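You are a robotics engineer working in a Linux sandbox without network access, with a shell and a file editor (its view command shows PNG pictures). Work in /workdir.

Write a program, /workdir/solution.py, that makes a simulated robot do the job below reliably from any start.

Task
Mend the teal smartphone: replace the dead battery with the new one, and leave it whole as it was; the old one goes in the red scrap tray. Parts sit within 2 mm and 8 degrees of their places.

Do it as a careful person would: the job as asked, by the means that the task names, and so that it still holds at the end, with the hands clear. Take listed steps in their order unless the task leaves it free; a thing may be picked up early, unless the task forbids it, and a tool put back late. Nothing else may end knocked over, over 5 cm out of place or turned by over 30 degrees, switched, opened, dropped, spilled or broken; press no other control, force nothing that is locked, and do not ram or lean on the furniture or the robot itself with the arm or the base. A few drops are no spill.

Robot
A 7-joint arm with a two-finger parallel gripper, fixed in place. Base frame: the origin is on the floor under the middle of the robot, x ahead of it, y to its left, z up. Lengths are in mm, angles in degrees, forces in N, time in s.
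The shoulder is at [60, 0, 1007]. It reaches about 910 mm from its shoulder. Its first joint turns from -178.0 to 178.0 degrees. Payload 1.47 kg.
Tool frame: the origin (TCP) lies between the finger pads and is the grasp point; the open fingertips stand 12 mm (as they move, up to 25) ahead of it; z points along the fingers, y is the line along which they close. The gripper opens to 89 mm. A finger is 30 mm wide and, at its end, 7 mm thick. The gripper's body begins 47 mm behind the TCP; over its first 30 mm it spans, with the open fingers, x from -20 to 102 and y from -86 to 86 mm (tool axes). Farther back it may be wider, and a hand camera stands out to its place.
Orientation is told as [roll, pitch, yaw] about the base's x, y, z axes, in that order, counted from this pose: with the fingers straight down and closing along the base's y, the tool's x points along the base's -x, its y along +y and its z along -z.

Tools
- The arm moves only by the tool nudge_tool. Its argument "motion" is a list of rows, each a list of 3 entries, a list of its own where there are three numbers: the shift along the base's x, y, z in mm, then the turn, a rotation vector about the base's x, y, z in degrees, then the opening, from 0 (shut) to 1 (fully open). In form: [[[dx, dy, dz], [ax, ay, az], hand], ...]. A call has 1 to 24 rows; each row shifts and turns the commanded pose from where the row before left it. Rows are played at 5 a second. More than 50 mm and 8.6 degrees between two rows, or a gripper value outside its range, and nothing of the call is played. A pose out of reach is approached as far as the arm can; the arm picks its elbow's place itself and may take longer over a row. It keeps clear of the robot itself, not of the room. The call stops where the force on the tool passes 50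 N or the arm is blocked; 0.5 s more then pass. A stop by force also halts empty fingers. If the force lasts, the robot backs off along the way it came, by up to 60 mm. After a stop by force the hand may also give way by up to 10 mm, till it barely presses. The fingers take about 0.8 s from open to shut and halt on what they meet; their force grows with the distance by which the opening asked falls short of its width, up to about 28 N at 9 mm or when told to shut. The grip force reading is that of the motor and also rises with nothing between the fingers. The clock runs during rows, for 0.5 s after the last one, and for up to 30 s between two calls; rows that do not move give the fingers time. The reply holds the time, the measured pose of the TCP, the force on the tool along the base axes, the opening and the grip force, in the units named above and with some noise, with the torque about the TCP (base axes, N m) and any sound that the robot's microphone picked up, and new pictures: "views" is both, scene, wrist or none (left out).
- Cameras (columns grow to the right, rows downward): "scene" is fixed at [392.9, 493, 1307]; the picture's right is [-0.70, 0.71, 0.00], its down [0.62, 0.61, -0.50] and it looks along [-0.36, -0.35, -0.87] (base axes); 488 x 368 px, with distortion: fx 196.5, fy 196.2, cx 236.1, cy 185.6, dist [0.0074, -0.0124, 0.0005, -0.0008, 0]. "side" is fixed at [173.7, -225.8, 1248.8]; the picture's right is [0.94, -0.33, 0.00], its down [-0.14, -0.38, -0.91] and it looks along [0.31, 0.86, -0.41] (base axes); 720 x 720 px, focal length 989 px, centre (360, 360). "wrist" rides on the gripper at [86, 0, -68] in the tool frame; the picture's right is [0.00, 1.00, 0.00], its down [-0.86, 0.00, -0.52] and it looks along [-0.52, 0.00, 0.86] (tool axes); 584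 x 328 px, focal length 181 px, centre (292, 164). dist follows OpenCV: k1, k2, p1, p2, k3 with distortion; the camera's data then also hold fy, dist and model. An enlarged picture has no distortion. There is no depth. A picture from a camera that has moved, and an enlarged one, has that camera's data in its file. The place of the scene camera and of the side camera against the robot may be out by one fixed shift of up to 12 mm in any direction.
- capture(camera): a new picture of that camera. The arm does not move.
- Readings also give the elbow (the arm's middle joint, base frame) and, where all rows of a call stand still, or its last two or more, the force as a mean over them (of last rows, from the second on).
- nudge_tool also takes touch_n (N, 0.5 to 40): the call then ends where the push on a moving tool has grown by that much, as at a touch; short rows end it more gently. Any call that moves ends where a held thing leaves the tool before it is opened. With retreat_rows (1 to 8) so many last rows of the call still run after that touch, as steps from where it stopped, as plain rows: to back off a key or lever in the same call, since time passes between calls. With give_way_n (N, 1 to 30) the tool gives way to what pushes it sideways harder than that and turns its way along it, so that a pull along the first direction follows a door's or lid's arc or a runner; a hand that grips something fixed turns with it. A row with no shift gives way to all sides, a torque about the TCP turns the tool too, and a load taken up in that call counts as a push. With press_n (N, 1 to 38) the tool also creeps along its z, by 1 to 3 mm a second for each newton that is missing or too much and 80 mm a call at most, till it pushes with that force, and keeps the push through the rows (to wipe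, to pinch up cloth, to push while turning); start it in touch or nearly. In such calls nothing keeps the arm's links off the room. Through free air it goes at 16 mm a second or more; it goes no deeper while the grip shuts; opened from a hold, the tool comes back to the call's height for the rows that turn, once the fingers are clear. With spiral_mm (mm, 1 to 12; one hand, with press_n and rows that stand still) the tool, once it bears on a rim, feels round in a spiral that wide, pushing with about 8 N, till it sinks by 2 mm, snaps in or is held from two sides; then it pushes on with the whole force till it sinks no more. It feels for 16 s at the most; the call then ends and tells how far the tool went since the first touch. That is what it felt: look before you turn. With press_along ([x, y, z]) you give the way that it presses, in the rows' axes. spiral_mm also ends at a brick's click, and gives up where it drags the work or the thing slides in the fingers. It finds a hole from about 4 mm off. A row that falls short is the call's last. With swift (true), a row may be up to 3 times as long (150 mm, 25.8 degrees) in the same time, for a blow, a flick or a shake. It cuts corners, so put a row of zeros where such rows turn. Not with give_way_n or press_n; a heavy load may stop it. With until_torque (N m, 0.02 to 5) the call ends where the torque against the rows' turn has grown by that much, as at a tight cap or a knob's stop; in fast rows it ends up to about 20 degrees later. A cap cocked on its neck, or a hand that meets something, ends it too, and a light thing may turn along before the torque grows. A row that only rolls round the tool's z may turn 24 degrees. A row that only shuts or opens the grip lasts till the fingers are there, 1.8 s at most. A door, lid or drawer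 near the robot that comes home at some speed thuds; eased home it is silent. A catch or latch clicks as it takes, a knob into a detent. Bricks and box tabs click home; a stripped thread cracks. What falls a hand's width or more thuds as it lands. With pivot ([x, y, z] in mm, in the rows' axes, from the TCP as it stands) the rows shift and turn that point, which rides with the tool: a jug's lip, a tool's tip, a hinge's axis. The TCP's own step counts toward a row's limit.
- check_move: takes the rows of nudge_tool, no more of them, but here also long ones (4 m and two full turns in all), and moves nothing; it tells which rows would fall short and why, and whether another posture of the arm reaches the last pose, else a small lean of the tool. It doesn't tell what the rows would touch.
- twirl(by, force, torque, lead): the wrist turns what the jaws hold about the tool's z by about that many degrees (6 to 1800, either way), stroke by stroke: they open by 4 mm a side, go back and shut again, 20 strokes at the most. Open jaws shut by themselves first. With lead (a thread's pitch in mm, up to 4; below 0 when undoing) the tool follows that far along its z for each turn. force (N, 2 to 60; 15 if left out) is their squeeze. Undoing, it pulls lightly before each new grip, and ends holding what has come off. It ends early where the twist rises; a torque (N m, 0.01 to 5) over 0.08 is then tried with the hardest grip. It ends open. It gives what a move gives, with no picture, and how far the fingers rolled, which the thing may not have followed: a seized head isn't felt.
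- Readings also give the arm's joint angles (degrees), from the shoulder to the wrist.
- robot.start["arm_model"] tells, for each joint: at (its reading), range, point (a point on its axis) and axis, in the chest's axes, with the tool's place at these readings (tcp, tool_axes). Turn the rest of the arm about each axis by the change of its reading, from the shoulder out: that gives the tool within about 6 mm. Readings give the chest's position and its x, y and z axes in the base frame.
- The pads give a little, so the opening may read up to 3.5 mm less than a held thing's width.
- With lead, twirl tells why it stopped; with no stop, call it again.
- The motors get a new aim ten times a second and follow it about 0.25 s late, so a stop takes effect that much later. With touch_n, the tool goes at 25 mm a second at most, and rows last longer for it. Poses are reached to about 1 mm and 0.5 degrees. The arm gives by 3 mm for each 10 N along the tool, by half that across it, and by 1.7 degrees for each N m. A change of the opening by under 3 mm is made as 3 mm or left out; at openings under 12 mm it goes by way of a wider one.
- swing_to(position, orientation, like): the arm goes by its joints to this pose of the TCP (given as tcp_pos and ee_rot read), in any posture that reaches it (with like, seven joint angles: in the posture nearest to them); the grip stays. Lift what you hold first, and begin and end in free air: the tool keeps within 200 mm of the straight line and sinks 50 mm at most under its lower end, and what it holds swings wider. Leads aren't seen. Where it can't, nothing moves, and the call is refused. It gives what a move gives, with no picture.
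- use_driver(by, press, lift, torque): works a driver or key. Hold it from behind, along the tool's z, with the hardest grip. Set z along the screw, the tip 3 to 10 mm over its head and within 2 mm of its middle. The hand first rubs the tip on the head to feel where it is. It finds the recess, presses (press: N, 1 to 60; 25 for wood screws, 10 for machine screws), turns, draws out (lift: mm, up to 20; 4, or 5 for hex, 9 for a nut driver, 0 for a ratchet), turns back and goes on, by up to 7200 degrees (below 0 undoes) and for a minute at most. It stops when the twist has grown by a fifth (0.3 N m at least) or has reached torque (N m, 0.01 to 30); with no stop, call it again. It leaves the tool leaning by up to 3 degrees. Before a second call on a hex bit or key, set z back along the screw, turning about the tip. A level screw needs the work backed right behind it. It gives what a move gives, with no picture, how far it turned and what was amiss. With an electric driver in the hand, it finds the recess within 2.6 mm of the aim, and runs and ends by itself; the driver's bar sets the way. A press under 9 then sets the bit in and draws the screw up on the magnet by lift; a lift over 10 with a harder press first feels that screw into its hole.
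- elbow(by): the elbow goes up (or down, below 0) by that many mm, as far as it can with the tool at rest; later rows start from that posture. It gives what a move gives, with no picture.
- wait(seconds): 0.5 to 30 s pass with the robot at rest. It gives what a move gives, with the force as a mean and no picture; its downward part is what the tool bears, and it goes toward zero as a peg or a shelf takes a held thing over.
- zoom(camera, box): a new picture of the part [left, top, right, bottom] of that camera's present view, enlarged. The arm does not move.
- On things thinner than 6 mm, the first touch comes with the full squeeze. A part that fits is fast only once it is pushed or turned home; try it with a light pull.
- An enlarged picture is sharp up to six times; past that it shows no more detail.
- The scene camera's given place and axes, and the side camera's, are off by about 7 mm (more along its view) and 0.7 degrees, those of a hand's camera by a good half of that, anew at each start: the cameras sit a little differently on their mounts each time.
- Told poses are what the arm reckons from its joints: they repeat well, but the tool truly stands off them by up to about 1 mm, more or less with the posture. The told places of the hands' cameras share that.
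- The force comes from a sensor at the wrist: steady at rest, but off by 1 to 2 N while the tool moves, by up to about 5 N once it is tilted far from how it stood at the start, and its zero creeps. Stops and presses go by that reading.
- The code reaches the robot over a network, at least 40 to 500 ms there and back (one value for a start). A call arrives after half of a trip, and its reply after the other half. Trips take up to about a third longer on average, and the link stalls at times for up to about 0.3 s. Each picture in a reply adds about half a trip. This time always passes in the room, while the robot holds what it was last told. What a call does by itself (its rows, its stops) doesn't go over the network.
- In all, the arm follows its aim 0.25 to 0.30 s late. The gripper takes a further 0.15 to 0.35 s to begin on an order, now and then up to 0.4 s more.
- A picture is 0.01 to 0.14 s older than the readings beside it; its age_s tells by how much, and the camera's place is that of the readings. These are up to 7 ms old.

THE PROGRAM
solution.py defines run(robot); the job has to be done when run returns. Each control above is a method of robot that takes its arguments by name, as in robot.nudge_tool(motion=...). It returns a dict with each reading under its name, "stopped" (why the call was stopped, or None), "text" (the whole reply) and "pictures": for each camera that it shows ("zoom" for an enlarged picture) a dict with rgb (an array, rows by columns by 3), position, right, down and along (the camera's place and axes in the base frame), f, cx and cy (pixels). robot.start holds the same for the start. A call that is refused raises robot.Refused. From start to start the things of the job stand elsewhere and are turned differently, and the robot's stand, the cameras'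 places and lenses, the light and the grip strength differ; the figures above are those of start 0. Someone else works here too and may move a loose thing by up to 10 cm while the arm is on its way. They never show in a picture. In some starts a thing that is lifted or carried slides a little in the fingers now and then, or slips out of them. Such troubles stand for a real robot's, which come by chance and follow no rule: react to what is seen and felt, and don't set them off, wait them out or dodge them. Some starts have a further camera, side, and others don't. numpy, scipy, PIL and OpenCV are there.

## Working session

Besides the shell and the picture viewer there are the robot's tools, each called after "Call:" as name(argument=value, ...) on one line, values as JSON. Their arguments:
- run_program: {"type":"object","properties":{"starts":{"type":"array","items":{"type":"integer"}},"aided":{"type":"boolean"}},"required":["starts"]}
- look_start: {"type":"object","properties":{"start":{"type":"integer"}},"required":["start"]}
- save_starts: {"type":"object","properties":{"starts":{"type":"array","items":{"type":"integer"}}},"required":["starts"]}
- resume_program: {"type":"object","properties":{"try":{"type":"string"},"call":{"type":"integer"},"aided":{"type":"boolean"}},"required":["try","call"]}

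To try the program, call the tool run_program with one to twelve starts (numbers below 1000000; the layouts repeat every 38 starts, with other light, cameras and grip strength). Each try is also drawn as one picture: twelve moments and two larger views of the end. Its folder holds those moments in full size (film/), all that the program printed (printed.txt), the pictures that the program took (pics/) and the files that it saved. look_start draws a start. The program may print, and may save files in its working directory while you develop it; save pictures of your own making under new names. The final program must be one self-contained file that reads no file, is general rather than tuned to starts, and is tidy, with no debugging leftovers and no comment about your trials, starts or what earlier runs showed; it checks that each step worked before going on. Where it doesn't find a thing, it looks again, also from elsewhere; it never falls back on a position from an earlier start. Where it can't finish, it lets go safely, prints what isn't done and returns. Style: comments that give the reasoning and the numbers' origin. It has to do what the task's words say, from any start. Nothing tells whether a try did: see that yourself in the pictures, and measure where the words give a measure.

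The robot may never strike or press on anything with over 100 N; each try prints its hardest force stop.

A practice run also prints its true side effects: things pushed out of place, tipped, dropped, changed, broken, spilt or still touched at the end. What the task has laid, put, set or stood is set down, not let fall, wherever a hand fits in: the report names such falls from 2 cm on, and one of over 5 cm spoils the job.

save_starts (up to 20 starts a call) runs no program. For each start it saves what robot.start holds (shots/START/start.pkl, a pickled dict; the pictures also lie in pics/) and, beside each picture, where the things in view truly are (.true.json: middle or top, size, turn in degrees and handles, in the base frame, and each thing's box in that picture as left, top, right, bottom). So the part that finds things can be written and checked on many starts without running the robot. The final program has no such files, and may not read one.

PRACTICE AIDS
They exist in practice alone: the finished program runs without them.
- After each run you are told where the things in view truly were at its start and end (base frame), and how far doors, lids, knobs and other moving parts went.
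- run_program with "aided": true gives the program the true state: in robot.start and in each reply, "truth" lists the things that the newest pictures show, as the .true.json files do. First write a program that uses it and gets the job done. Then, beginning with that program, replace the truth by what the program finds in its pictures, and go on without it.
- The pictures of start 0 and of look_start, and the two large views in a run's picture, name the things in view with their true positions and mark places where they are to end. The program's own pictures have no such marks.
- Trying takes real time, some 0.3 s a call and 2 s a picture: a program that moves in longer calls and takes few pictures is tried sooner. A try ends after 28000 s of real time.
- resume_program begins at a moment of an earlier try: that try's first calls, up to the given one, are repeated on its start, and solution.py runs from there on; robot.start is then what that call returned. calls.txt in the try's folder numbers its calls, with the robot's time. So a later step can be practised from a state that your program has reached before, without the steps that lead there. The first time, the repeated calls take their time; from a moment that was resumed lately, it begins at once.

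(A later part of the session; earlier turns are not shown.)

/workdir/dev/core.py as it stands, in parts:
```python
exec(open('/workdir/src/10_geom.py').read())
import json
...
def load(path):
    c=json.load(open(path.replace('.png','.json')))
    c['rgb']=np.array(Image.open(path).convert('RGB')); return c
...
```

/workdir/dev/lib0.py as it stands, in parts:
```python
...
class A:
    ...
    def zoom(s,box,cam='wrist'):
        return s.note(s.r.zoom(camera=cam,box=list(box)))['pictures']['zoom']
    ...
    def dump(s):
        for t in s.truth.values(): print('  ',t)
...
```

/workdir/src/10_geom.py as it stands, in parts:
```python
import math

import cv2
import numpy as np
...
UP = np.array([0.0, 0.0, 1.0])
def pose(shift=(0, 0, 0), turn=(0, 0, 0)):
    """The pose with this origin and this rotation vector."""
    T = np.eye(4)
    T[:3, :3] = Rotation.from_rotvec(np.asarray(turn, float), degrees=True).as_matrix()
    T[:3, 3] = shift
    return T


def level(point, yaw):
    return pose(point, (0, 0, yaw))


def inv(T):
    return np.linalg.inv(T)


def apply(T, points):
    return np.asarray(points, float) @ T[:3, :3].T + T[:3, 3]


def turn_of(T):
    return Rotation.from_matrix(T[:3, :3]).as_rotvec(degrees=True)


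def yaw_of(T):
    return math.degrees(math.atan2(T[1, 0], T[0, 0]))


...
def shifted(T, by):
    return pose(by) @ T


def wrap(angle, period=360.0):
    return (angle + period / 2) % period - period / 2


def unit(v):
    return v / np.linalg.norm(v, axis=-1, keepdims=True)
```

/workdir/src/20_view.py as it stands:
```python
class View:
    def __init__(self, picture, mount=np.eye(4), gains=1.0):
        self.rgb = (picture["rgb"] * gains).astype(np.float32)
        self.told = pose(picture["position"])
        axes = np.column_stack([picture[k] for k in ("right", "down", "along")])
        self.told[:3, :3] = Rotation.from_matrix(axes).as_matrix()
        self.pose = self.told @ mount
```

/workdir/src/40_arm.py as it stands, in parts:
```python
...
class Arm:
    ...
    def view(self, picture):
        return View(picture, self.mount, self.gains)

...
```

```bash
cd /workdir; cat > /tmp/t.py <<'E'
import numpy as np,cv2,glob
from PIL import Image
MAT=np.array([100,130,108.])
def st(f,mat,pts):
    im=np.array(Image.open(f).convert('RGB')).astype(np.float32)
    g=lambda x,y,r=2:np.median(im[y-r:y+r+1,x-r:x+r+1].reshape(-1,3),0)
    m=g(*mat,6); out=[]
    for n,p in pts.items():
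        c=(g(*p)*MAT/m).astype(np.float32); h=cv2.cvtColor(c[None,None],cv2.COLOR_RGB2HSV)[0,0]
        out.append(f'{n} {c.astype(int)} h{h[0]:.0f} s{h[1]:.2f}')
    print(f[5:15],m,'; '.join(out))
w=sorted(glob.glob('runs/014_start8/pics/*_wrist.png'))
st(w[2],(450,100),dict(teal=(385,100),red=(265,70),blue=(235,165),tan=(260,150),white=(400,238),fix=(343,120),mat2=(300,170),mat3=(500,200),floor=(300,270),cloth=(560,60)))
st('runs/005_start0/pics/063_zoom.png',(480,200),dict(orange=(270,160),brk=(300,50),red=(40,50),blue=(20,215),tan=(80,250),pcb=(290,20),plate=(250,100),teal=(340,315)))
st('runs/006_start0/pics/106_zoom.png',(520,100),dict(label=(262,225),dead=(355,190),pcb=(305,50),tab=(325,132),brk=(300,110)))
st('runs/011_start0/pics/165_zoom.png',(480,100),dict(tab=(328,55),blue=(300,195),tan=(200,60),brk=(560,188),shadowmat=(20,60)))
st('runs/006_start0/pics/102_zoom.png',(100,100),dict(o1=(250,150),o2=(360,210),plate=(225,90),white=(300,300)))
st('runs/009_start0/pics/142_zoom.png',(540,100),dict(label=(232,265),tab=(340,80),dead=(400,170),spot=(350,315)))
st('runs/012_start0/pics/323_zoom.png',(480,150),dict(teal=(340,50),glare=(320,210),glare2=(300,160),ring=(230,50)))
E
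python3 /tmp/t.py
```

```text
014_start8 [71. 88. 72.] teal [ 49 107 111] h183 s0.56; red [118  35  30] h4 s0.75; blue [ 52  81 141] h220 s0.63; tan [119 107  88] h37 s0.26; white [50 50 49] h36 s0.02; fix [29 32 31] h159 s0.09; mat2 [ 98 127 106] h137 s0.22; mat3 [130 171 145] h142 s0.24; floor [80 82 75] h79 s0.09; cloth [136 115  40] h47 s0.70
005_start0 [102. 123.  98.] orange [114  62  30] h23 s0.73; brk [107 108  95] h65 s0.12; red [94 28 23] h5 s0.75; blue [ 42  72 135] h220 s0.69; tan [120 110  92] h39 s0.23; pcb [16 20 12] h86 s0.40; plate [24 25 24] h106 s0.04; teal [109 153 156] h184 s0.30
006_start0 [131. 155. 127.] label [167  68  62] h4 s0.63; dead [73 76 73] h117 s0.04; pcb [ 86 109  91] h134 s0.21; tab [186 156 133] h27 s0.28; brk [194 213 216] h188 s0.10
011_start0 [83. 98. 79.] tab [174 111  65] h25 s0.62; blue [ 68  98 159] h221 s0.57; tan [155 143 117] h41 s0.24; brk [277 287 269] h95 s0.06; shadowmat [101 133 112] h140 s0.24
006_start0 [115. 137. 111.] o1 [215 126  64] h25 s0.70; o2 [221 221 169] h59 s0.24; plate [53 55 52] h108 s0.05; white [189 195 181] h86 s0.07
009_start0 [126. 149. 122.] label [149  68  63] h4 s0.57; tab [156 117  89] h25 s0.43; dead [41 42 40] h104 s0.05; spot [100  87  72] h32 s0.27
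012_start0 [101. 122.  99.] teal [31 76 76] h180 s0.59; glare [134 163 160] h174 s0.17; glare2 [ 79 119 118] h179 s0.34; ring [137 139 128] h71 s0.08
```

```bash
cd /workdir; cat > src/20_parts.py <<'E'
# --------------------------------------------------------------------------
# The things of the job. Each has its origin in the middle of its top face, y
# toward the phone's camera end, z up. All sizes were measured on the parts, in
# close pictures from several sides and by touch.
# --------------------------------------------------------------------------

MAT_RGB = np.array([100.0, 130.0, 108.0])   # pictures are balanced so that the mat reads this

# For finding things roughly: hue and its tolerance, then the range of saturation.
# Glare adds white, which lowers the saturation but keeps the hue.
COLOURS = {
    "mat": (137, 25, 0.10, 0.40),
    "teal": (183, 18, 0.17, 1),
    "blue": (222, 16, 0.25, 1),
    "orange": (25, 9, 0.30, 1),
    "red": (2, 11, 0.35, 1),
    "grey": (0, 180, 0, 0.14),
}

# For finding edges exactly: mixes of R, G and B that are higher inside a shape than outside.
COOL = (-1, 0, 1)           # teal or blue against anything else
WARM = (1, -0.5, -0.5)      # orange or red
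METAL = (1, -1, 0.3)        # any grey against green; the mat reads 0 in light and shade alike
GREEN = (-1, 1, 0)
DARK = (-0.3, -0.6, -0.1)
BRIGHT = (0.6, 0.4, 0)


def rectangle(centre, width, length, mix, wall=0.0, fillet=0.0, corner=1.5):
    """Edge points on a level rectangle, each as x, y, z, outward x and y, height of
    the wall under it, radius of its fillet, colour mix. Corners are left out."""
    rows = []
    for nx, ny in ((-1, 0), (1, 0), (0, 1), (0, -1)):
        half = (length if nx else width) / 2 - corner
        for s in np.linspace(-half, half, round(3 * math.sqrt(half))):
            point = np.add(centre, (nx * width / 2 + s * ny, ny * length / 2 + s * nx, 0))
            rows.append([*point, nx, ny, wall, fillet, *mix])
    return np.array(rows)


def circle(centre, radius, mix):
    angles = np.linspace(0, 2 * np.pi, round(9 * math.sqrt(radius)), endpoint=False)
    return np.array([[*np.add(centre, (radius * c, radius * s, 0)), c, s, 0, 0, *mix]
                     for c, s in zip(np.cos(angles), np.sin(angles))])


@dataclass(eq=False)
class Thing:
    name: str
    size: tuple                 # width (the jaws take it across this), length, height
    edges: list
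    patches: list               # colour, x, y, width, length, weight: its rough look from above
    period: float = 360         # it looks the same when turned by this
    seat: tuple = (0, 0, 0)     # its origin in the phone's frame
    depth: float = 0            # fingertips go this far below its top, 1.2 mm short of the floor
    lean: float = 0             # of the hand, about the jaws' line
    room: float = 0             # how far along it the fingers may sit off the middle in the phone
    snap: float = 0             # the most it is pushed to make its clips catch; 0: it has none

    def __post_init__(self):
        self.edges = np.vstack(self.edges)

    def corners(self, margin=0.0):
        w, l, h = self.size
        return np.array([(x * (w / 2 + margin), y * (l / 2 + margin), z)
                         for x in (-1, 1) for y in (-1, 1) for z in (0, -h)])


def battery_tab():
    edges = rectangle((6, 35.6, 0), 10, 12.8, WARM, wall=2.5, corner=1)
    return edges[edges[:, 4] > -1]          # its near end runs into the cell


# The phone's frame is that of its seated cover.
COVER = Thing(
    "cover", (59, 124, 8),
    [rectangle((0, 0, 0), 59, 124, COOL, wall=8, fillet=0.1, corner=10),
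     circle((-15.1, 47.66, 0.15), 6.63, METAL), circle((-15.1, 47.66, 0.15), 4.89, DARK),
     circle((-3.06, 47.68, 0), 2.12, METAL)],
    [("teal", 0, 0, 59, 124, 2), ("teal", 0, 0, 85, 150, -1.7),
     ("teal", -15, 47.7, 12, 12, -0.2), ("teal", 15, -47.7, 12, 12, 0.2)],
    depth=6.5, room=15, snap=36)

COIL = Thing(
    "coil plate", (48, 50, 6),
    [circle((0, 0, 0), 20.05, WARM), circle((0, 0, 0), 8.84, np.negative(WARM)),
     rectangle((0, 0, 0), 48, 50, DARK, wall=1.2, corner=2)],
    [("orange", 0, 0, 34, 34, 1.6), ("orange", 0, 0, 13, 13, -0.5), ("orange", 0, 0, 60, 60, -0.9),
     ("mat", 0, 0, 48, 50, -1)],
    period=180, seat=(0, -12.6, -1.9), depth=4.8, room=8)

# Upright fingers (30 mm wide) would stand on the battery and the camera module. Leaned by
# 30 degrees, only a corner of each goes down, into the 6 mm gap between the bracket's ribs.
BRACKET = Thing(
    "connector bracket", (36, 12.1, 4.5),
    [rectangle((0, 0, 0), 36, 12.1, METAL, wall=0.8, corner=1)],
    [("grey", 0, 0, 36, 12, 1.5), ("grey", 0, 0, 50, 26, -1.5)],
    period=180, seat=(0, 26.5, -1.8), depth=3.4, lean=30, room=1.2, snap=26)

DEAD_BATTERY = Thing(
    "dead battery", (42, 58.4, 4.6),
    [battery_tab(), rectangle((0, -13.7, 0), 30, 10.9, WARM, corner=1)],
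    [("orange", 6, 35.6, 10, 13, 0.5), ("red", 0, -13.7, 30, 11, 0.6), ("red", 0, 0, 42, 58, -0.6)],
    seat=(0, -11.2, -3.6), depth=3.3, room=3.5)

NEW_BATTERY = Thing(
    "new battery", (42, 58.4, 4.6),
    [battery_tab(), rectangle((0, 0, 0), 42, 58.4, COOL, wall=4.6, fillet=0.75, corner=2)],
    [("blue", 0, 0, 42, 58, 1.7), ("blue", 0, 0, 62, 78, -1.4), ("orange", 6, 35.6, 10, 13, 0.3)],
    seat=DEAD_BATTERY.seat, depth=3.3, room=3.5)

TRAY = Thing(
    "scrap tray", (120, 110, 25),
    [rectangle((0, 0, 0), 120, 110, WARM, wall=20, fillet=1, corner=15)],
    [("red", 0, 0, 120, 110, 2.3), ("red", 0, 0, 160, 150, -2.3)],
    period=180)

# What stays in the open phone, in the phone's frame: camera module, lens, shield, board edges.
BOARD = np.vstack([
    rectangle((-15, 47.5, -2.1), 13, 13, METAL), circle((-15, 47.5, -1.44), 3.98, DARK),
    rectangle((11.57, 46.96, -4.64), 19, 13, METAL),
    [row for row in rectangle((0, 40, -6.1), 50, 36, GREEN) if row[3]]])

PHONE_HEIGHT = 39           # of the cover's top over the mat, in its fixture
TRAY_DEPTH = 21             # from the rim to the floor


E
cat > src/30_vision.py <<'E'
# --------------------------------------------------------------------------
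# Seeing. Colour patches say roughly where a thing is; fitting its edges in an
# enlarged picture then gives its pose to one or two tenths of a millimetre.
# --------------------------------------------------------------------------


def camera_pose(picture):
    T = pose(picture["position"])
    axes = np.column_stack([picture[key] for key in ("right", "down", "along")])
    T[:3, :3] = Rotation.from_matrix(axes).as_matrix()
    return T


class View:
    """A picture with the pose of its camera."""

    def __init__(self, picture, at, gains=np.ones(3)):
        # Clipping after the balance keeps burnt-out white white.
        self.rgb = np.minimum(picture["rgb"] * gains, 255 * gains.min()).astype(np.float32)
        self.pose = at
        self.eye = at[:3, 3]
        self.focal = picture["f"]
        self.centre = np.array([picture["cx"], picture["cy"]])

    def sample(self, points):
        """The colours at a grid of points in space, and which of them are in the picture."""
        p = apply(inv(self.pose), points)
        q = p[..., :2] / np.maximum(p[..., 2:], 1e-3) * self.focal + self.centre - 0.5
        seen = ((q >= 0) & (q <= np.array(self.rgb.shape[1::-1]) - 1)).all(-1) & (p[..., 2] > 0)
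        q = (q * seen[..., None]).astype(np.float32)
        return cv2.remap(self.rgb, q[..., 0], q[..., 1], cv2.INTER_LINEAR), seen

    def colour_maps(self, points):
        rgb, seen = self.sample(points)
        hue, saturation, _ = cv2.split(cv2.cvtColor(rgb, cv2.COLOR_RGB2HSV))
        return {name: (seen & (abs(wrap(hue - middle)) <= spread)
                       & (saturation >= low) & (saturation <= high)).astype(np.float32)
                for name, (middle, spread, low, high) in COLOURS.items()}


def grid(T, radius, cell):
    """Points on the square of that half width around a frame's origin, in its plane."""
    s = np.arange(-math.ceil(radius / cell), math.ceil(radius / cell) + 1) * cell
    x, y = np.meshgrid(s, s)
    return apply(T, np.dstack([x, y, 0 * x]))


def stamp(x, y, width, length, yaw, radius, cell):
    """A rectangle with soft borders, turned by yaw about the middle of a small grid."""
    p = grid(level((0, 0, 0), -yaw), radius, cell)
    inside = np.clip((np.array([width, length]) / 2 - abs(p[..., :2] - (x, y))) / cell + 0.5, 0, 1)
    return inside.prod(-1).astype(np.float32)


def search(view, thing, centre, radius, heights, count):
    """The poses near a point, best first, at which the picture has the thing's colours."""
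    extent = max(math.hypot(abs(x) + w / 2, abs(y) + l / 2) for _, x, y, w, l, _ in thing.patches)
    cell = max(extent / 30, radius / 150)
    yaws = np.arange(0, thing.period, 6)
    kernels = [{} for _ in yaws]
    for yaw, kernel in zip(yaws, kernels):
        for colour, *shape, weight in thing.patches:
            patch = stamp(*shape, yaw, extent, cell)
            kernel[colour] = kernel.get(colour, 0) + weight * patch / patch.sum()
    found = []
    for z in heights:
        points = grid(pose((*centre[:2], z)), radius + extent, cell)
        maps = view.colour_maps(points)
        scores = np.array([sum(cv2.filter2D(maps[c], -1, k) for c, k in kernel.items())
                           for kernel in kernels])
        best = scores.max(0) * (np.linalg.norm(points[..., :2] - centre[:2], axis=-1) <= radius)
        for _ in range(count):
            i = np.unravel_index(best.argmax(), best.shape)
            if best[i] > 0.25:              # a perfect likeness scores about 1
                found.append((best[i], level(points[i], yaws[scores[:, i[0], i[1]].argmax()])))
            best[np.linalg.norm(points - points[i], axis=-1) < extent / 2] = 0
    return [T for _, T in sorted(found, key=lambda f: -f[0])]


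def silhouette(edges, T, eye):
    """Where edges show from the eye: a wall that faces it shows down to its foot. Returns
    points on the outline with the directions across and along it."""
    out, up = edges[:, 3:5] @ T[:3, :2].T, T[:3, 2]
    wall, fillet = edges[:, 5:6], edges[:, 6:7]
    along = np.cross(up, out)
    p = apply(T, edges[:, :3]) - fillet * (out + up)
    p -= (((eye - p) * out).sum(1, keepdims=True) > fillet) * np.maximum(wall - 2 * fillet, 0) * up
    across = unit(np.cross(eye - p, along))
    across *= np.sign((across * out).sum(1, keepdims=True))
    return p + fillet * across, across, along


def match(view, points, across, along, mixes, reach, pixel):
    """For each outline point, the offset (mm) and height of the best colour step within reach."""
    ds = max(0.8 * pixel, reach / 10) / 2
    s = np.arange(-int(reach / ds) - 5, int(reach / ds) + 6) * ds
    profile, seen = 0, True
    for a in (-0.5, 0, 0.5):
        rgb, inside = view.sample((points + a * along)[:, None] + s[:, None] * across[:, None])
        profile = profile + (rgb * mixes[:, None]).sum(2) / 3
        seen = seen & inside.all(1)
    # Scaled by sigma * sqrt(2 pi), the derivative's peak is the height of the step.
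    drop = -ndimage.gaussian_filter1d(profile, 2, axis=1, order=1) * 5
    peaks = (drop[:, 1:-1] >= drop[:, :-2]) & (drop[:, 1:-1] > drop[:, 2:]) & (abs(s[1:-1]) <= reach)
    merit = peaks * drop[:, 1:-1] * np.exp(-0.5 * (s[1:-1] / reach) ** 2)
    k, i = merit.argmax(1) + 1, np.arange(len(points))
    before, peak, after = drop[i, k - 1], drop[i, k], drop[i, k + 1]
    between = np.clip(0.5 * (before - after) / np.minimum(before - 2 * peak + after, -1e-6), -1, 1)
    return s[k] + ds * between, peak * (merit.max(1) > 0) * seen


def fit(view, edges, guess, spread, reach=4.0):
    """The pose near a guess that lays the edges on the picture's, and the share that it
    lays there. spread: how far off the guess may be, along and about its own axes."""
    T, prior = guess, np.array(spread, float) ** -2
    pixel = np.linalg.norm(apply(guess, edges[:, :3]) - view.eye, axis=1).mean() / view.focal
    for reach in np.maximum(reach * 0.62 ** np.arange(6), max(0.6, 2 * pixel)):
        points, across, along = silhouette(edges, T, view.eye)
        offset, step = match(view, points, across, along, edges[:, 7:], reach, pixel)
        normal = across @ T[:3, :3]
        J = np.hstack([normal, np.radians(np.cross(apply(inv(T), points), normal))])
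        moved, x = numbers(inv(guess) @ T), np.zeros(6)
        for scale in np.maximum(reach / np.arange(1, 5), max(0.12, pixel / 2)):
            # Steps under 4 grey levels are grain. Stray matches lose weight round by round.
            w = np.clip((step - 4) / 10, 0, 1) / (1 + ((offset - J @ x) / scale) ** 2) ** 2 / 0.3 ** 2
            x = np.linalg.solve(J.T @ (J * w[:, None]) + np.diag(prior), J.T @ (w * offset) - prior * moved)
        T = T @ pose(x[:3], x[3:])
    return T, np.mean((step > 7) & (abs(offset - J @ x) < max(0.3, pixel)))


E
python3 - <<'E'
import re
s=open('/workdir/src/10_geom.py').read()
s=s.replace("import math\n","import math\nfrom dataclasses import dataclass\n")
s=s.replace('''def yaw_of(T):''','''def numbers(T):
    return np.r_[T[:3, 3], turn_of(T)]


def yaw_of(T):''')
open('/workdir/src/10_geom.py','w').write(s)
E
rm src/20_view.py
cat > /tmp/t.py <<'E'
import sys,time,json,pickle
from PIL import Image
for f in ('10_geom','20_parts','30_vision'): exec(open(f'/workdir/src/{f}.py').read())
for i in range(20):
    s=pickle.load(open(f'/workdir/shots/{i}/start.pkl','rb'))
    t={x['name']:x for x in json.load(open(f'/workdir/shots/{i}/pics/000_scene.true.json'))['things']}
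    C=np.array(t['smartphone cover']['centre']); out=[]
    for cam,p in s['pictures'].items():
        v=View(p,camera_pose(p)); t0=time.time()
        r=search(v,COVER,np.array([60,0.]),850,[779],3)
        out.append(f"{cam} "+str([int(np.linalg.norm(T[:2,3]-C[:2])) for T in r]))
    print(i,out,round(time.time()-t0,2))
E
python3 /tmp/t.py
```

```text
0 ['scene [10, 45, 44]', 'wrist [3, 956, 1008]', 'side [4, 263, 48]'] 2.02
1 ['scene [11, 43, 46]', 'wrist [17, 796, 738]', 'side [322, 25, 356]'] 2.08
2 ['scene [7, 46, 41]', 'wrist [5, 1106, 993]', 'side [10, 291, 46]'] 2.12
3 ['scene [4, 39, 48]', 'wrist [1031, 1015, 7]', 'side [296, 7, 43]'] 2.07
4 ['scene [327, 246, 281]', 'wrist [1, 748, 703]', 'side [417, 338, 17]'] 1.98
5 ['scene [16, 284, 337]', 'wrist [4, 774, 248]', 'side [9, 300, 420]'] 2.05
6 ['scene [4, 1192, 48]', 'wrist [756, 13, 718]', 'side [252, 13, 305]'] 1.95
7 ['scene [8, 52, 35]', 'wrist [12, 1082, 1029]', 'side [306, 17, 350]'] 2.0
8 ['scene [17, 1091, 1025]', 'wrist [903, 22, 65]', 'side [256, 302, 26]'] 1.96
9 ['scene [377, 293, 333]', 'wrist [8, 757, 712]', 'side [17, 242, 329]'] 2.02
10 ['scene [27, 287, 40]', 'wrist [10, 870, 839]', 'side [319, 8, 375]'] 1.96
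11 ['scene [9, 979, 882]', 'wrist [2, 1031, 1039]', 'side [372, 281, 327]'] 2.0
12 ['scene [9, 1070, 1028]', 'wrist [4, 839, 46]', 'side [32, 61, 262]'] 1.99
13 ['scene [24, 234, 278]', 'wrist [852, 840, 32]', 'side [325, 518, 22]'] 2.13
14 ['scene [17, 59, 265]', 'wrist [4, 829, 832]', 'side [278, 406, 15]'] 2.01
15 ['scene [16, 264, 306]', 'wrist [7, 664, 986]', 'side [24, 370, 304]'] 2.04
16 ['scene [10, 1123, 1052]', 'wrist [8, 834, 873]', 'side [362, 299, 15]'] 2.17
17 ['scene [1115, 13, 1177]', 'wrist [19, 1235, 846]', 'side [252, 19, 297]'] 1.98
18 ['scene [4, 239, 39]', 'wrist [7, 871, 826]', 'side [10, 46, 45]'] 2.03
19 ['scene [27, 70, 286]', 'wrist [5, 676, 987]', 'side [254, 334, 38]'] 1.99
```

```bash
cd /workdir; cat > src/40_arm.py <<'E'
# --------------------------------------------------------------------------
# The arm. The "hand" is the tool's frame turned so that it reads like a part:
# origin at the TCP, x along the jaws' travel, y toward the camera, z up.
# --------------------------------------------------------------------------

FULL_GAP = 88.9             # finger_gap with the jaws fully open
FINGER_HALF_WIDTH = 15
STILL = (np.zeros(3), np.zeros(3))


class Setback(Exception):
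    """A step has not worked. It may be tried again."""


def finger_reach(gap):
    """How far the fingertips stand ahead of the TCP. The fingers swing on 55 mm
    links, which gives the data sheet's 12 mm when open and 25 mm when shut."""
    return math.sqrt(55 ** 2 - (gap / 2 - 9) ** 2) - 29.7


class Arm:
    def __init__(self, robot):
        self.robot = robot
        self.snapped = False
        self.note(robot.start)
        self.opening = min(1.0, self.gap / FULL_GAP)
        self.held = None
        self.shoulder = np.add(robot.start["chest position"], (60, 0, 0))
        self.lens = robot.start["pictures"]["wrist"]
        self.camera = inv(self.hand) @ camera_pose(self.lens)   # on the hand; calibrated later
        self.gains = np.ones(3)                                 # white balance

    def note(self, reply):
        tool = pose(reply["tcp_pos"])
        tool[:3, :3] = Rotation.from_euler("xyz", reply["ee_rot"], degrees=True).as_matrix()
        self.hand = tool @ spin(90)
        self.gap = reply["finger_gap"]
        self.force = np.array(reply.get("mean force", reply["wrist_force"]))
        self.roll = reply["joint angles"][-1]
        self.snapped |= "snap" in str(reply.get("heard"))

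    def play(self, steps, **options):
        """Plays (shift, turn) steps. False if the arm was stopped on the way."""
        rows = [[list(map(float, d)), list(map(float, w)), self.opening] for d, w in steps]
        for first in range(0, len(rows), 24):
            reply = self.robot.nudge_tool(motion=rows[first:first + 24], **options)
            self.note(reply)
            if self.held and not self.fits(self.held):
                self.held = None
                raise Setback("it slipped out of the fingers")
            if "out of reach" in reply["text"]:
                raise Setback("the arm does not reach that far")
            if reply["stopped"]:
                return False
        return True

    def fits(self, part):
        """Whether the jaws stand at this part's width. The pads give by up to 3.5 mm."""
        return -4 < self.gap - part.size[0] < 1.5

    def bearing(self, T):
        x, y = T[:2, 3] - self.shoulder[:2]
        return math.degrees(math.atan2(y, x))

    def distance(self, points):
        return np.linalg.norm(points[..., :2] - self.shoulder[:2], axis=-1)

    def move(self, goal, step=40.0, rest=1, **options):
        """A straight move. It turns the way round that keeps the last joint in its range."""
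        start = self.hand
        yaw = wrap(yaw_of(goal) - yaw_of(start))
        roll = self.roll + wrap(self.bearing(goal) - self.bearing(start)) - yaw
        yaw += roll - wrap(roll)
        lean = turn_of(inv(spin(yaw) @ start) @ goal)
        way = goal[:3, 3] - start[:3, 3]
        n = math.ceil(max(np.linalg.norm(way) / step, (abs(yaw) + np.linalg.norm(lean)) / 8, 1))
        path = [spin(yaw * k / n) @ start @ pose(turn=lean * k / n) for k in range(n + 1)]
        steps = [(way / n, turn_of(b @ inv(a))) for a, b in zip(path, path[1:])]
        return self.play(steps + [STILL] * rest, **options)

    def go(self, goal, step=40.0):
        if not self.move(goal, step):
            raise Setback("the arm was stopped on its way")

    def rise(self, z, step=40.0):
        if self.hand[2, 3] < z - 2:
            self.go(at_height(self.hand, z), step)

    def feel(self, goal, step):
        """Moves toward a goal in steps of this size; True if it meets something first. The
        force reading wavers by 1 to 2 N in motion, so a touch counts when it comes twice."""
        for _ in range(8):
            before = self.hand[:3, 3]
            if self.move(goal, step, rest=0, touch_n=2.5):
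                return False
            if np.linalg.norm(self.hand[:3, 3] - before) < 1:
                break
            step = 1
        return True

    def settle(self, goal, tolerance):
        """Homes in on a pose. The joints move in steps that are up to 1 mm at the hand,
        so correcting the whole error at once would overshoot."""
        for _ in range(6):
            error, turn = goal[:3, 3] - self.hand[:3, 3], turn_of(goal @ inv(self.hand))
            if (abs(error) <= tolerance).all() and np.linalg.norm(turn) < 0.3:
                return
            self.play([(0.65 * error, 0.65 * turn)])

    def push(self, force, lowest):
        """Pushes down with up to this force, until a clip snaps or the TCP is at that
        height, then takes the load off again. Returns the TCP's height under load.

        The arm gives 3 mm per 10 N along the tool and 1.5 mm across it. Following most of
        the side force lets a part slide down its chamfers and leaves it unstrained."""
        self.snapped = False
        for _ in range(40):
            load = self.force - self.tare
            if load[2] >= force or self.snapped or self.hand[2, 3] <= lowest:
                break
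            down = np.clip((force - load[2]) / 4, 1, 2) if load[2] > 3 else 1
            self.play([((*0.12 * load[:2], -down), np.zeros(3)), STILL, STILL])
        height = self.hand[2, 3]
        for _ in range(20):
            load = self.force - self.tare
            if load[2] < 2.5:
                break
            self.play([((*0.12 * load[:2], np.clip(load[2] / 3.5, 1, 5)), np.zeros(3)), STILL, STILL])
        return height

    def zero_force(self):
        self.play([STILL] * 2)
        self.tare = self.force

    def set_gap(self, gap):
        self.held = None
        self.opening = float(np.clip(gap / FULL_GAP, 0, 1))
        self.play([STILL] * 2)

    def wide_view(self):
        picture = self.robot.capture(camera="wrist")["pictures"]["wrist"]
        return View(picture, self.hand @ self.camera, self.gains)

    def close_view(self, points):
        """The closest picture (six times at most) that holds these points."""
        size = np.array(self.lens["rgb"].shape[1::-1])
        p = apply(inv(self.hand @ self.camera), points)
        q = p[:, :2] / np.maximum(p[:, 2:], 1) * self.lens["f"] + (self.lens["cx"], self.lens["cy"])
        q = np.clip(q, 0, size)
        half = size * np.clip((np.ptp(q, axis=0) / size).max(), 1 / 6, 1) / 2
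        middle = np.clip((q.min(0) + q.max(0)) / 2, half, size - half)
        box = [int(round(b)) for b in (*(middle - half), *(middle + half))]
        picture = self.robot.zoom(camera="wrist", box=box)["pictures"]["zoom"]
        return View(picture, self.hand @ self.camera, self.gains)


E
python3 - <<'E'
s=open('/workdir/src/10_geom.py').read()
s=s.replace('''def inv(T):''','''def spin(yaw):
    return level((0, 0, 0), yaw)


def inv(T):''')
s=s.replace('''def wrap(angle''','''def at_height(T, z):
    return shifted(T, (z - T[2, 3]) * UP)


def wrap(angle''')
open('/workdir/src/10_geom.py','w').write(s)
E
cat > src/50_job.py <<'E'
# --------------------------------------------------------------------------
# The job.
# --------------------------------------------------------------------------

HOVER = 50          # TCP over the phone's top when empty: even leaned fingers clear it by 20 mm
CARRY = 6           # a carried part's underside over the phone's top, 45 mm over the mat
REACH = 690         # from the shoulder; with upright fingers the arm is stretched at 720 mm
BACK = 30           # parts are put no farther back than this: the leaflet stands behind the phone
FINGER_PLAY = 4.5   # between each open finger and the part
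TRIES = 7

# How far a guess may be off: along x, y, z, then about them.
LYING = (5, 5, 4, 0.3, 0.3, 4)
ANYHOW = (6, 6, 6, 6, 6, 6)
HELD = (0.5, 3, 1.5, 3, 0.7, 0.7)
BOLTED = (1, 1, 0.3, 0.05, 0.05, 0.07)


def grasp(part):
    """The hand's pose on a part, in the part's frame."""
    lean = pose(turn=(part.lean, 0, 0))
    lowest = apply(lean, (0, -FINGER_HALF_WIDTH * bool(part.lean), -finger_reach(part.size[0])))
    return shifted(lean, -lowest - part.depth * UP)


def recognise(view, thing, guesses, spread):
    """The best fit from these guesses, each in four quarter turns, and its share of edges."""
    fits = [fit(view, thing.edges, T @ spin(turn), spread, 6)
            for T in guesses for turn in range(0, int(thing.period), 90)]
    return max(fits, key=lambda f: f[1], default=(None, 0))


class Job:
    def __init__(self, robot):
        self.robot = robot
        self.arm = Arm(robot)
        self.phone = None       # the phone's frame
        self.places = {}        # where each thing was last known to be
        self.grip = None        # the held part's pose in the hand

    @property
    def top(self):
        return self.phone[2, 3]

    @property
    def mat(self):
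        return self.top - PHONE_HEIGHT

    # ---- Getting to know the bench ----

    def spot_phone(self):
        """Looks for the phone from where the hand is. The leaflet's drawings have its colour,
        but no mat around them and not its size, so each candidate's edges are checked."""
        arm = self.arm
        for rough in search(arm.wide_view(), PHONE, arm.shoulder, 850, [BENCH + PHONE_HEIGHT], 3):
            view = arm.close_view(apply(rough, COVER.corners(30)))
            heights = rough[2, 3] + np.arange(-60, 61, 20)
            guesses = search(view, COVER, rough[:3, 3], 90, heights, 1)[:3]
            T, share = recognise(view, COVER, guesses, (8, 8, 20, 0.5, 0.5, 5))
            if share > 0.6:
                return level(T[:3, 3], yaw_of(T))
        return None

    def find_phone(self):
        arm = self.arm
        arm.set_gap(FULL_GAP)
        self.phone = self.spot_phone()
        if self.phone is None:
            # Look again toward what the fixed camera takes for the phone, then to either side.
            scene = self.robot.capture(camera="scene")["pictures"]["scene"]
            hints = search(View(scene, camera_pose(scene)), PHONE, arm.shoulder, 850,
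                           [BENCH + PHONE_HEIGHT], 1)
            ahead = arm.bearing(hints[0] if hints else arm.hand)
            for bearing in ahead + np.array([0, -15, 15, -35]):
                point = apply(level(arm.shoulder, bearing), (400, 0, 0))
                arm.go(level((*point[:2], arm.hand[2, 3]), yaw_of(arm.hand)))
                self.phone = self.spot_phone()
                if self.phone is not None:
                    break
            else:
                raise Setback("the phone is not to be seen")
        # Come in high, over the phone's lower end and the robot's side, away from the leaflet.
        arm.go(level((*self.lookout(0)[:2, 3], arm.hand[2, 3]), yaw_of(arm.hand)))
        arm.go(self.lookout(0))
        # Most of the ring from 100 to 130 mm around the phone is bare mat.
        points = grid(at_height(self.phone, self.mat), 130, 4)
        rgb, seen = arm.wide_view().sample(points)
        ring = seen & (np.linalg.norm(points - points.mean((0, 1)), axis=-1) > 100)
        greener = rgb[..., 1] / (rgb[..., [0, 2]].mean(-1) + 1)
        arm.gains = MAT_RGB / np.median(rgb[ring & (greener > np.median(greener[ring]))], axis=0)

    def lookout(self, k):
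        """Poses from which the camera, leaned to look straight down, sees the whole mat."""
        side = np.sign(apply(inv(self.phone), self.arm.shoulder)[0])
        x, y = [(120, -110), (40, -50), (170, -40), (40, -140)][k]
        return self.phone @ pose((side * x, y, 130), (30, 0, 0))

    def calibrate(self):
        """The camera sits several mm off its told place. Views of the cover with the hand
        turned and shifted give all of that error but its height; a touch gives the height."""
        arm, hands, seen = self.arm, [], []
        side = np.sign(apply(inv(self.phone), arm.shoulder)[0])
        for x, yaw in ((55, 0), (0, -45), (0, 45), (0, 0)):
            arm.go(self.phone @ level((side * x, 0, HOVER + 15), yaw))
            view = arm.close_view(apply(self.phone, COVER.corners(14)))
            guesses = search(view, COVER, self.phone[:3, 3], 25, self.top + np.array([-10, 0, 10]), 1)
            T, share = recognise(view, COVER, guesses[:2], (8, 8, 15, 1, 1, 5))
            if share > 0.65:
                hands.append(arm.hand)
                seen.append(inv(view.pose) @ fit(view, COVER.edges, T, ANYHOW, 1)[0])
        if len(seen) < 3:
            raise Setback("the cover is not to be made out from close by")
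        top = self.touch(self.phone, 25)

        def misfit(x):
            camera, phone = arm.camera @ pose(x[:3], x[3:6]), level((*x[6:8], top), x[8])
            return np.concatenate([numbers(inv(phone) @ hand @ camera @ T) / (0.2, 0.2, 0.2, 0.1, 0.1, 0.05)
                                   for hand, T in zip(hands, seen)] + [x[3:6] / 0.5])

        x = least_squares(misfit, np.r_[np.zeros(6), self.phone[:2, 3], yaw_of(self.phone)]).x
        if abs(misfit(x)).max() > 8:
            raise Setback("the views of the cover disagree")
        arm.camera, self.phone = arm.camera @ pose(x[:3], x[3:6]), level((*x[6:8], top), x[8])
        self.places = {part: self.seat(part) for part in (COVER, COIL, BRACKET, DEAD_BATTERY)}

    def touch(self, T, doubt):
        """The height of the surface at a frame's origin, felt with the shut fingers."""
        arm, reach = self.arm, finger_reach(0)
        above = at_height(T, max(T[2, 3] + reach + doubt, self.top + HOVER - 10))
        arm.go(above)
        arm.set_gap(0)
        arm.zero_force()
        if not arm.feel(shifted(T, (reach + 3) * UP), 2.5) and not arm.feel(shifted(T, (reach - doubt) * UP), 1.5):
            raise Setback("there is nothing to be felt where the part should be")
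        return arm.hand[2, 3] - reach

    def seat(self, part, phone=None):
        return (self.phone if phone is None else phone) @ pose(part.seat)

    # ---- Finding things ----

    def hand_for(self, part, T):
        """The hand's pose to take a part; turned round if its camera would near the leaflet."""
        hands = [T @ spin(turn) @ grasp(part) for turn in (0, 180)]
        back = apply(inv(self.phone) @ hands[0], (0, 110, 0))[1]
        return hands[1] if back > BACK + 120 else hands[0]

    def hover(self, hand):
        z = self.top + HOVER
        self.arm.rise(z)
        self.arm.go(at_height(hand, z))

    def heights(self, thing):
        """Where its top may be: on the mat, on the battery's rest, on the phone."""
        return self.mat + thing.size[2] + np.array([0] if thing is TRAY else [0, 12, 24, 35])

    def sight(self, part, guess):
        """A part's pose as seen from right above it, or None if it is not about there."""
        for _ in range(3):
            self.hover(self.hand_for(part, level(guess[:3, 3], yaw_of(guess))))
            view = self.arm.close_view(apply(guess, part.corners(14)))
            T, share = fit(view, part.edges, guess, LYING)
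            if share < 0.75:
                guesses = search(view, part, guess[:3, 3], 40, self.heights(part), 1)
                other, better = recognise(view, part, guesses[:3], LYING)
                if better > share + 0.15:
                    T, share = other, better
            if share < 0.45:
                return None
            yaw = wrap(yaw_of(T) - yaw_of(guess), part.period)
            T = T @ spin(round((yaw_of(guess) + yaw - yaw_of(T)) / 180) * 180)
            if np.linalg.norm(T[:3, 3] - guess[:3, 3]) < 8 and abs(yaw) < 10:
                break
            guess = T
        return T

    def locate(self, part):
        """Finds a part anew: where it last was, or else wherever it has got to."""
        T = self.sight(part, self.places[part]) if part in self.places else None
        for k in range(4):
            if T is not None:
                break
            self.arm.rise(self.top + HOVER)
            self.arm.go(self.lookout(k))
            view = self.arm.wide_view()
            for rough in search(view, part, self.phone[:3, 3], 330, self.heights(part)[::2], 2)[:3]:
                T = self.sight(part, rough) if self.arm.distance(rough[:3, 3]) < REACH + 30 else None
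                if T is not None:
                    break
        if T is None:
            raise Setback("it is not to be seen")
        self.places[part] = T
        return T

    def locate_tray(self):
        """The tray's pose, seen from where the hand is."""
        arm = self.arm
        for rough in search(arm.wide_view(), TRAY, self.phone[:3, 3], 330, self.heights(TRAY), 2):
            view = arm.close_view(apply(rough, TRAY.corners(20)))
            T, share = recognise(view, TRAY, [rough], (8, 8, 1, 0.3, 0.3, 6))
            if share > 0.35:
                return T
        return None

    def free_spot(self, part):
        """The nearest place on bare mat with room for a part and the fingers beside it."""
        cell, radius = 2, 280
        points = grid(at_height(self.phone, self.mat), radius, cell)
        bare = np.zeros(points.shape[:2], bool)
        for k in range(2):
            self.arm.rise(self.top + HOVER)
            self.arm.go(self.lookout(k))
            bare |= self.arm.wide_view().colour_maps(points)["mat"] > 0
        self.bare = ndimage.binary_opening(ndimage.binary_closing(bare, np.ones((3, 3))), np.ones((3, 3)))
        local = apply(inv(self.phone), points)
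        free = self.bare & ((abs(local[..., 0]) > 48) | (abs(local[..., 1]) > 85))     # the fixture's foot
        for other, T in self.places.items():
            if other is not part:
                p = abs(apply(inv(T), points))
                free &= (p[..., 0] > other.size[0] / 2 + 16) | (p[..., 1] > 20)     # its finger room
        allowed = (self.arm.distance(points) < REACH) & (local[..., 1] < BACK)
        w, l, h = part.size
        for margin in (10, 6, 3):
            spots = []
            for yaw in (0, -90):
                shape = (stamp(0, 0, w + 2 * margin, l + 2 * margin, yaw, 90, cell)
                         + stamp(0, 0, w + 2 * (FINGER_PLAY + 9 + margin), 30 + 2 * margin, yaw, 90, cell))
                fits = allowed & (cv2.erode(free.astype(np.uint8), (shape > 0.5).astype(np.uint8), borderValue=0) > 0)
                cost = np.where(fits, np.linalg.norm(local[..., :2], axis=-1) + abs(yaw) / 3, np.inf)
                i = np.unravel_index(cost.argmin(), cost.shape)
                spots.append((cost[i], level(points[i] + h * UP, yaw_of(self.phone) + yaw)))
            cost, spot = min(spots, key=lambda s: s[0])
            if cost < np.inf:
                return spot
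        raise Setback("there is no free place on the mat")

    # ---- Handling ----

    def pick(self, part):
        arm = self.arm
        arm.rise(self.top + HOVER)
        arm.set_gap(FULL_GAP)
        T = self.locate(part)
        goal = self.hand_for(part, T)
        arm.set_gap(part.size[0] + 2 * FINGER_PLAY)
        above = shifted(goal, (part.depth + 3) * UP)
        if arm.feel(above, 5):
            raise Setback("something is in the fingers' way")
        arm.settle(above, (0.45, 0.45, 1))
        if arm.feel(goal, 2) and arm.hand[2, 3] > goal[2, 3] + 1:
            raise Setback("the fingers do not get down beside it")
        arm.settle(goal, (1, 1, 0.4))
        arm.set_gap(0)
        if not arm.fits(part):
            arm.set_gap(max(arm.gap, part.size[0]) + 2 * FINGER_PLAY)
            raise Setback("the fingers did not close on it")
        arm.held, self.grip = part, inv(arm.hand) @ T
        # Squeezing frees the clips, so it comes out with no pull to speak of.
        if not arm.move(shifted(arm.hand, 9 * UP), 3, rest=0, touch_n=20):
            arm.set_gap(part.size[0] + 2 * FINGER_PLAY)
            raise Setback("it does not come away")

    def see_grip(self, part):
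        """Measures how the part sits in the fingers; False if that is not to be made out."""
        view = self.arm.close_view(apply(self.arm.hand @ self.grip, part.corners(6)))
        T, share = fit(view, part.edges, self.arm.hand @ self.grip, HELD)
        if share < 0.7:
            slides = [pose((0, y, 0), (tilt, 0, 0)) for y in (-6, 0, 6) for tilt in (-16, -8, 0, 8, 16)]
            other, better = max((fit(view, part.edges, self.arm.hand @ self.grip @ s, HELD) for s in slides),
                                key=lambda f: f[1])
            if better > share + 0.1:
                T, share = other, better
        if share > 0.45:
            self.grip = inv(self.arm.hand) @ T
        return share > 0.45

    def carry(self, part, T):
        """Takes the held part over a place, low enough that a slip would do no harm."""
        arm, z = self.arm, self.top + CARRY + part.size[2]
        self.places[part] = at_height(T, z)
        try:
            arm.rise(arm.hand[2, 3] + z - (arm.hand @ self.grip)[2, 3], 20)
            arm.go(at_height(T, z) @ inv(self.grip), 25)
        except Setback:
            self.places[part] = at_height(arm.hand @ self.grip, self.mat + part.size[2])
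            raise

    def release(self, part):
        self.places[part] = self.arm.hand @ self.grip
        self.arm.set_gap(part.size[0] + 2 * FINGER_PLAY)
        self.arm.go(shifted(self.arm.hand, 12 * UP), 6)

    def set_down(self, part, T):
        """Lowers the held part until it touches, and lets go if that is at the right height."""
        arm = self.arm
        self.carry(part, T)
        self.see_grip(part)
        goal = T @ inv(self.grip)
        touched = arm.feel(shifted(goal, 4 * UP), 5) or arm.feel(shifted(goal, -4 * UP), 1.5)
        if not touched or arm.hand[2, 3] > goal[2, 3] + 3.5:
            raise Setback("the place is not free")
        self.release(part)

    def park(self, part):
        if not self.arm.held:
            self.spot = self.free_spot(part)
            self.pick(part)
        self.set_down(part, self.spot)
        if self.locate(part)[2, 3] > self.mat + part.size[2] + 4:
            raise Setback("it does not lie on the mat")

    def scrap(self, part):
        arm = self.arm
        if not arm.held:
            self.pick(part)
        self.carry(part, arm.hand @ self.grip)
        tray = self.locate_tray()
        if tray is None:
            raise Setback("the tray is not to be seen")
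        # Across the phone's direction, which keeps the hand's camera away from the leaflet.
        yaw = yaw_of(self.phone) - 90 + wrap(yaw_of(tray) - yaw_of(self.phone), 90)
        floor = tray[:3, 3] + (part.size[2] - TRAY_DEPTH) * UP
        self.set_down(part, level(floor, yaw) @ pose((0, -6.4, 0)))
        self.locate(part)

    def see_board(self):
        """The phone's frame as seen now: the arm's reckoning drifts by up to 1 mm with its posture."""
        view = self.arm.close_view(apply(self.phone, [(x, y, -4) for x in (-30, 30) for y in (30, 60)]))
        T, share = fit(view, BOARD, self.phone, BOLTED, 2.5)
        return T if share > 0.4 else self.phone

    def install(self, part):
        arm = self.arm
        if not arm.held:
            self.pick(part)
        if part is COVER:       # over its seat it would hide the board
            self.carry(part, self.phone @ pose((0, -42, 0)))
            phone = self.see_board()
            self.carry(part, self.seat(part))
        else:
            self.carry(part, self.seat(part))
            phone = self.see_board()
        self.see_grip(part)
        goal = self.seat(part, phone) @ inv(self.grip)
        above = shifted(goal, (part.size[2] + 1.5) * UP)
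        arm.feel(above, 3)
        arm.settle(above, (0.3, 0.3, 1))
        arm.zero_force()
        arm.feel(shifted(goal, 1.5 * UP), 1)
        height = arm.push(part.snap or 6, goal[2, 3] - 2) - goal[2, 3]
        if not arm.snapped and height > (2.2 if part.snap else 1.2):
            raise Setback("it does not go down into its seat")
        self.release(part)
        self.check_seat(part)

    def check_seat(self, part):
        arm = self.arm
        T = self.sight(part, self.seat(part))
        if T is None:
            raise Setback("it is not in the phone")
        self.places[part] = T
        phone = self.phone if part is COVER else self.see_board()
        off = inv(self.seat(part, phone)) @ T
        if np.linalg.norm(off[:2, 3]) > 1.6 or abs(wrap(yaw_of(off), part.period)) > 3:
            raise Setback("it lies beside its seat")
        seat = self.seat(part, phone)
        if self.touch(seat, 5) > seat[2, 3] + 0.8:
            height = arm.push(part.snap or 6, seat[2, 3] + finger_reach(0) - 1) - finger_reach(0)
            if height > seat[2, 3] + 0.8:
                raise Setback("it stands proud of its seat")

    def persist(self, what, step, *things):
        """Does a step, trying again after a setback."""
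        for _ in range(TRIES):
            try:
                step(*things)
                print("Done:", what)
                return
            except Setback as setback:
                print(f"Setback ({what}): {setback}")
        raise Setback("no try worked")


def run(robot):
    job = Job(robot)
    steps = [
        ("find the phone", job.find_phone),
        ("calibrate the hand camera", job.calibrate),
        ("take off the cover", job.park, COVER),
        ("take out the coil plate", job.park, COIL),
        ("take out the connector bracket", job.park, BRACKET),
        ("put the dead battery in the scrap tray", job.scrap, DEAD_BATTERY),
        ("fit the new battery", job.install, NEW_BATTERY),
        ("refit the connector bracket", job.install, BRACKET),
        ("refit the coil plate", job.install, COIL),
        ("refit the cover", job.install, COVER),
    ]
    for k, step in enumerate(steps):
        try:
            job.persist(*step)
        except Setback:
            print("Not done:", "; ".join(s[0] for s in steps[k:]))
            break
    job.arm.rise(job.top + 130)
E
python3 - <<'E'
s=open('/workdir/src/20_parts.py').read()
s=s.replace('''COIL = Thing(''','''# The closed phone from afar: the cover, with mat around it.
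PHONE = Thing("phone", COVER.size, [COVER.edges], COVER.patches + [("mat", 0, 0, 170, 230, 0.8)])

COIL = Thing(''',1)
s=s.replace('''PHONE_HEIGHT = 39 ''','''BENCH = 740                 # a usual bench height; only a first guess for the search
PHONE_HEIGHT = 39 ''')
open('/workdir/src/20_parts.py','w').write(s)
E
cat > dev/hooks.py <<'E'

# ===================== development hooks =====================
import functools, sys, time, pickle
np.set_printoptions(precision=2, suppress=True, linewidth=200)
_LOG=[]; _J={}; _BRIEF=[]
_print=print
def _log(*a):
    j=_J.get('job'); t=getattr(j.arm,'t',0) if j else 0
    _LOG.append(f"{t:6.0f} #{_J.get('calls',0):<4}"+' '.join(str(x) for x in a))
def print(*a):
    _log('>>',*a)
    if not str(a[0]).startswith('Done'): _BRIEF.append(' '.join(map(str,a)))
def _rel(T):
    j=_J['job']
    if T is None: return None
    return numbers(T) if j.phone is None else numbers(inv(j.phone)@T)
class _Proxy:
    def __init__(s,r): s._r=r; s.start=r.start; s.Refused=r.Refused
    def __getattr__(s,n):
        f=getattr(s._r,n)
        def g(**k):
            r=f(**k); _J['calls']=_J.get('calls',0)+1
            if 't' in r: _J['job'].arm.t=r['t']
            if r.get('heard'): _log('heard',r['heard'])
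            if r.get('stopped') and 'touch_n' not in k or r.get('stopped') and 'touch' not in str(r['stopped']): _log('STOP',r['stopped'])
            if r.get('truth'):
                t=r['truth']; t=t.get('things',t) if isinstance(t,dict) else t
                for x in t: _J.setdefault('truth',{})[x['name']]=x
            return r
        return g
def _wrap(cls,name,after):
    f=getattr(cls,name)
    @functools.wraps(f)
    def g(self,*a,**k):
        r=f(self,*a,**k); after(self,r,*a,**k); return r
    setattr(cls,name,g)
_fit=fit
def fit(view,edges,guess,spread,reach=4.0):
    T,q=_fit(view,edges,guess,spread,reach); _J.setdefault('q',[]).append(round(float(q),2)); return T,q
def _q():
    q=_J.get('q',[]); _J['q']=[]; return q if len(q)<4 else (q[0],max(q),len(q),q[-1])
_VIEWS=[]
def _keep(arm,v,*a): _VIEWS.append((_J['calls'],arm.hand.copy(),v.pose.copy(),arm.gains.copy()))
_wrap(Arm,'close_view',_keep); _wrap(Arm,'wide_view',_keep)
_wrap(Job,'spot_phone',lambda j,r:_log('spot',None if r is None else numbers(r),_q()))
_wrap(Job,'find_phone',lambda j,r:_log('gains',j.arm.gains))
_wrap(Job,'calibrate',lambda j,r:_log('calib',numbers(j.phone),'cam',numbers(inv(pose((0,86,68),(148.85,0,0)))@j.arm.camera),_q()))
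_wrap(Job,'touch',lambda j,r,T,d:_log('touch',round(r-T[2,3],2),'F',j.arm.force-j.arm.tare))
_wrap(Job,'sight',lambda j,r,p,g:_log('sight',p.name,_rel(r),_q()))
_wrap(Job,'locate_tray',lambda j,r,*a:_log('tray',_rel(r),_q()))
_wrap(Job,'free_spot',lambda j,r,p,*a:_log('spot for',p.name,_rel(r)))
_wrap(Job,'see_grip',lambda j,r,p:_log('grip',p.name,numbers(grasp(p)@j.grip),_q(),j.arm.gap))
_wrap(Job,'pick',lambda j,r,p:_log('picked',p.name,numbers(grasp(p)@j.grip),j.arm.gap))
_wrap(Job,'see_board',lambda j,r:_log('board',_rel(r),_q()))
_wrap(Job,'release',lambda j,r,p:_log('released',p.name,_rel(j.places[p])))
_wrap(Arm,'settle',lambda a,r,g,t:_log('  settle',numbers(inv(g)@a.hand),'F',a.force))
_play=Arm.play
def _p(self,steps,**o):
    r=_play(self,steps,**o)
    if sys._getframe(1).f_code.co_name=='push':
        j=_J['job']; _log('    push',_rel(self.hand@j.grip if self.held else self.hand)[[0,1,2,5]],'F',(self.force-self.tare)@j.phone[:3,:3])
    return r
Arm.play=_p
_ls=least_squares
def least_squares(f,x,**k):
    r=_ls(f,x,**k); _log('ba max',abs(r.fun).max().round(1),'rms',r.fun.std().round(2)); return r
_init=Job.__init__
def _i(self,robot): _J['job']=self; _init(self,robot)
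Job.__init__=_i
_run=run
def run(robot):
    t0=time.process_time()
    try: _run(_Proxy(robot))
    finally:
        open('log.txt','w').write('\n'.join(_LOG)+'\n'); pickle.dump(_VIEWS,open('views.pkl','wb'))
        _print(' | '.join(_BRIEF)[:700],'cpu %.0f'%(time.process_time()-t0))
E
cat > dev/build.sh <<'E'
#!/bin/sh
cd /workdir
cat src/*.py > solution.py
[ "$1" = final ] || cat dev/hooks.py >> solution.py
python3 -m py_compile solution.py
E
chmod +x dev/build.sh; dev/build.sh
```

```text
(no output)
```

Call:
run_program(starts=[8])

```text
start 8: the program ran to its end; ended at 168 s after 102 calls; force stops 0; side effects: none; picture: runs/017_start8/film.png
truly, at the start (base frame, mm): new battery middle [233.0, 279.0, 754.0], turned 26.0 degrees; smartphone cover middle [318.0, 474.0, 775.0], turned 45.0 degrees; red scrap tray top [166.0, 407.0, 744.0], turned 45.0 degrees; battery rest middle [236.0, 274.0, 746.0], turned 26.0 degrees; scrap tray middle [166.0, 407.0, 752.0], turned 45.0 degrees
truly, at the end (base frame, mm): new battery middle [233.0, 279.0, 754.0], turned 26.0 degrees; coil plate middle [327.0, 465.0, 774.0], turned 45.0 degrees; connector bracket middle [299.0, 493.0, 775.0], turned 45.0 degrees; smartphone cover middle [389.0, 547.0, 744.0], turned 45.0 degrees; dead battery middle [322.0, 470.0, 773.0], turned 45.0 degrees; red scrap tray top [166.0, 407.0, 744.0], turned 45.0 degrees; scrap tray middle [166.0, 407.0, 752.0], turned 45.0 degrees; smartphone leaflet middle [160.0, 653.0, 873.0], turned 44.0 degrees; battery rest middle [236.0, 274.0, 746.0], turned 26.0 degrees; polishing cloth middle [546.0, 725.0, 758.0], its own corners [[602.0, 713.0, 741.0], [589.0, 792.0, 751.0], [419.0, 720.0, 741.0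], [561.0, 664.0, 741.0]], 24% lying open
Setback (take out the coil plate): the arm does not reach that far | Setback (take out the coil plate): the arm does not reach that far | Setback (take out the coil plate): the arm does not reach that far | Setback (take out the coil plate): the arm does not reach that far | Setback (take out the coil plate): the arm does not reach that far | Setback (take out the coil plate): the arm does not reach that far | Setback (take out the coil plate): the arm does not reach that far | Not done: take out the coil plate; take out the connector bracket; put the dead battery in the scrap tray; fit the new battery; refit the connector bracket; refit the coil plate; refit the cover cpu 34
```

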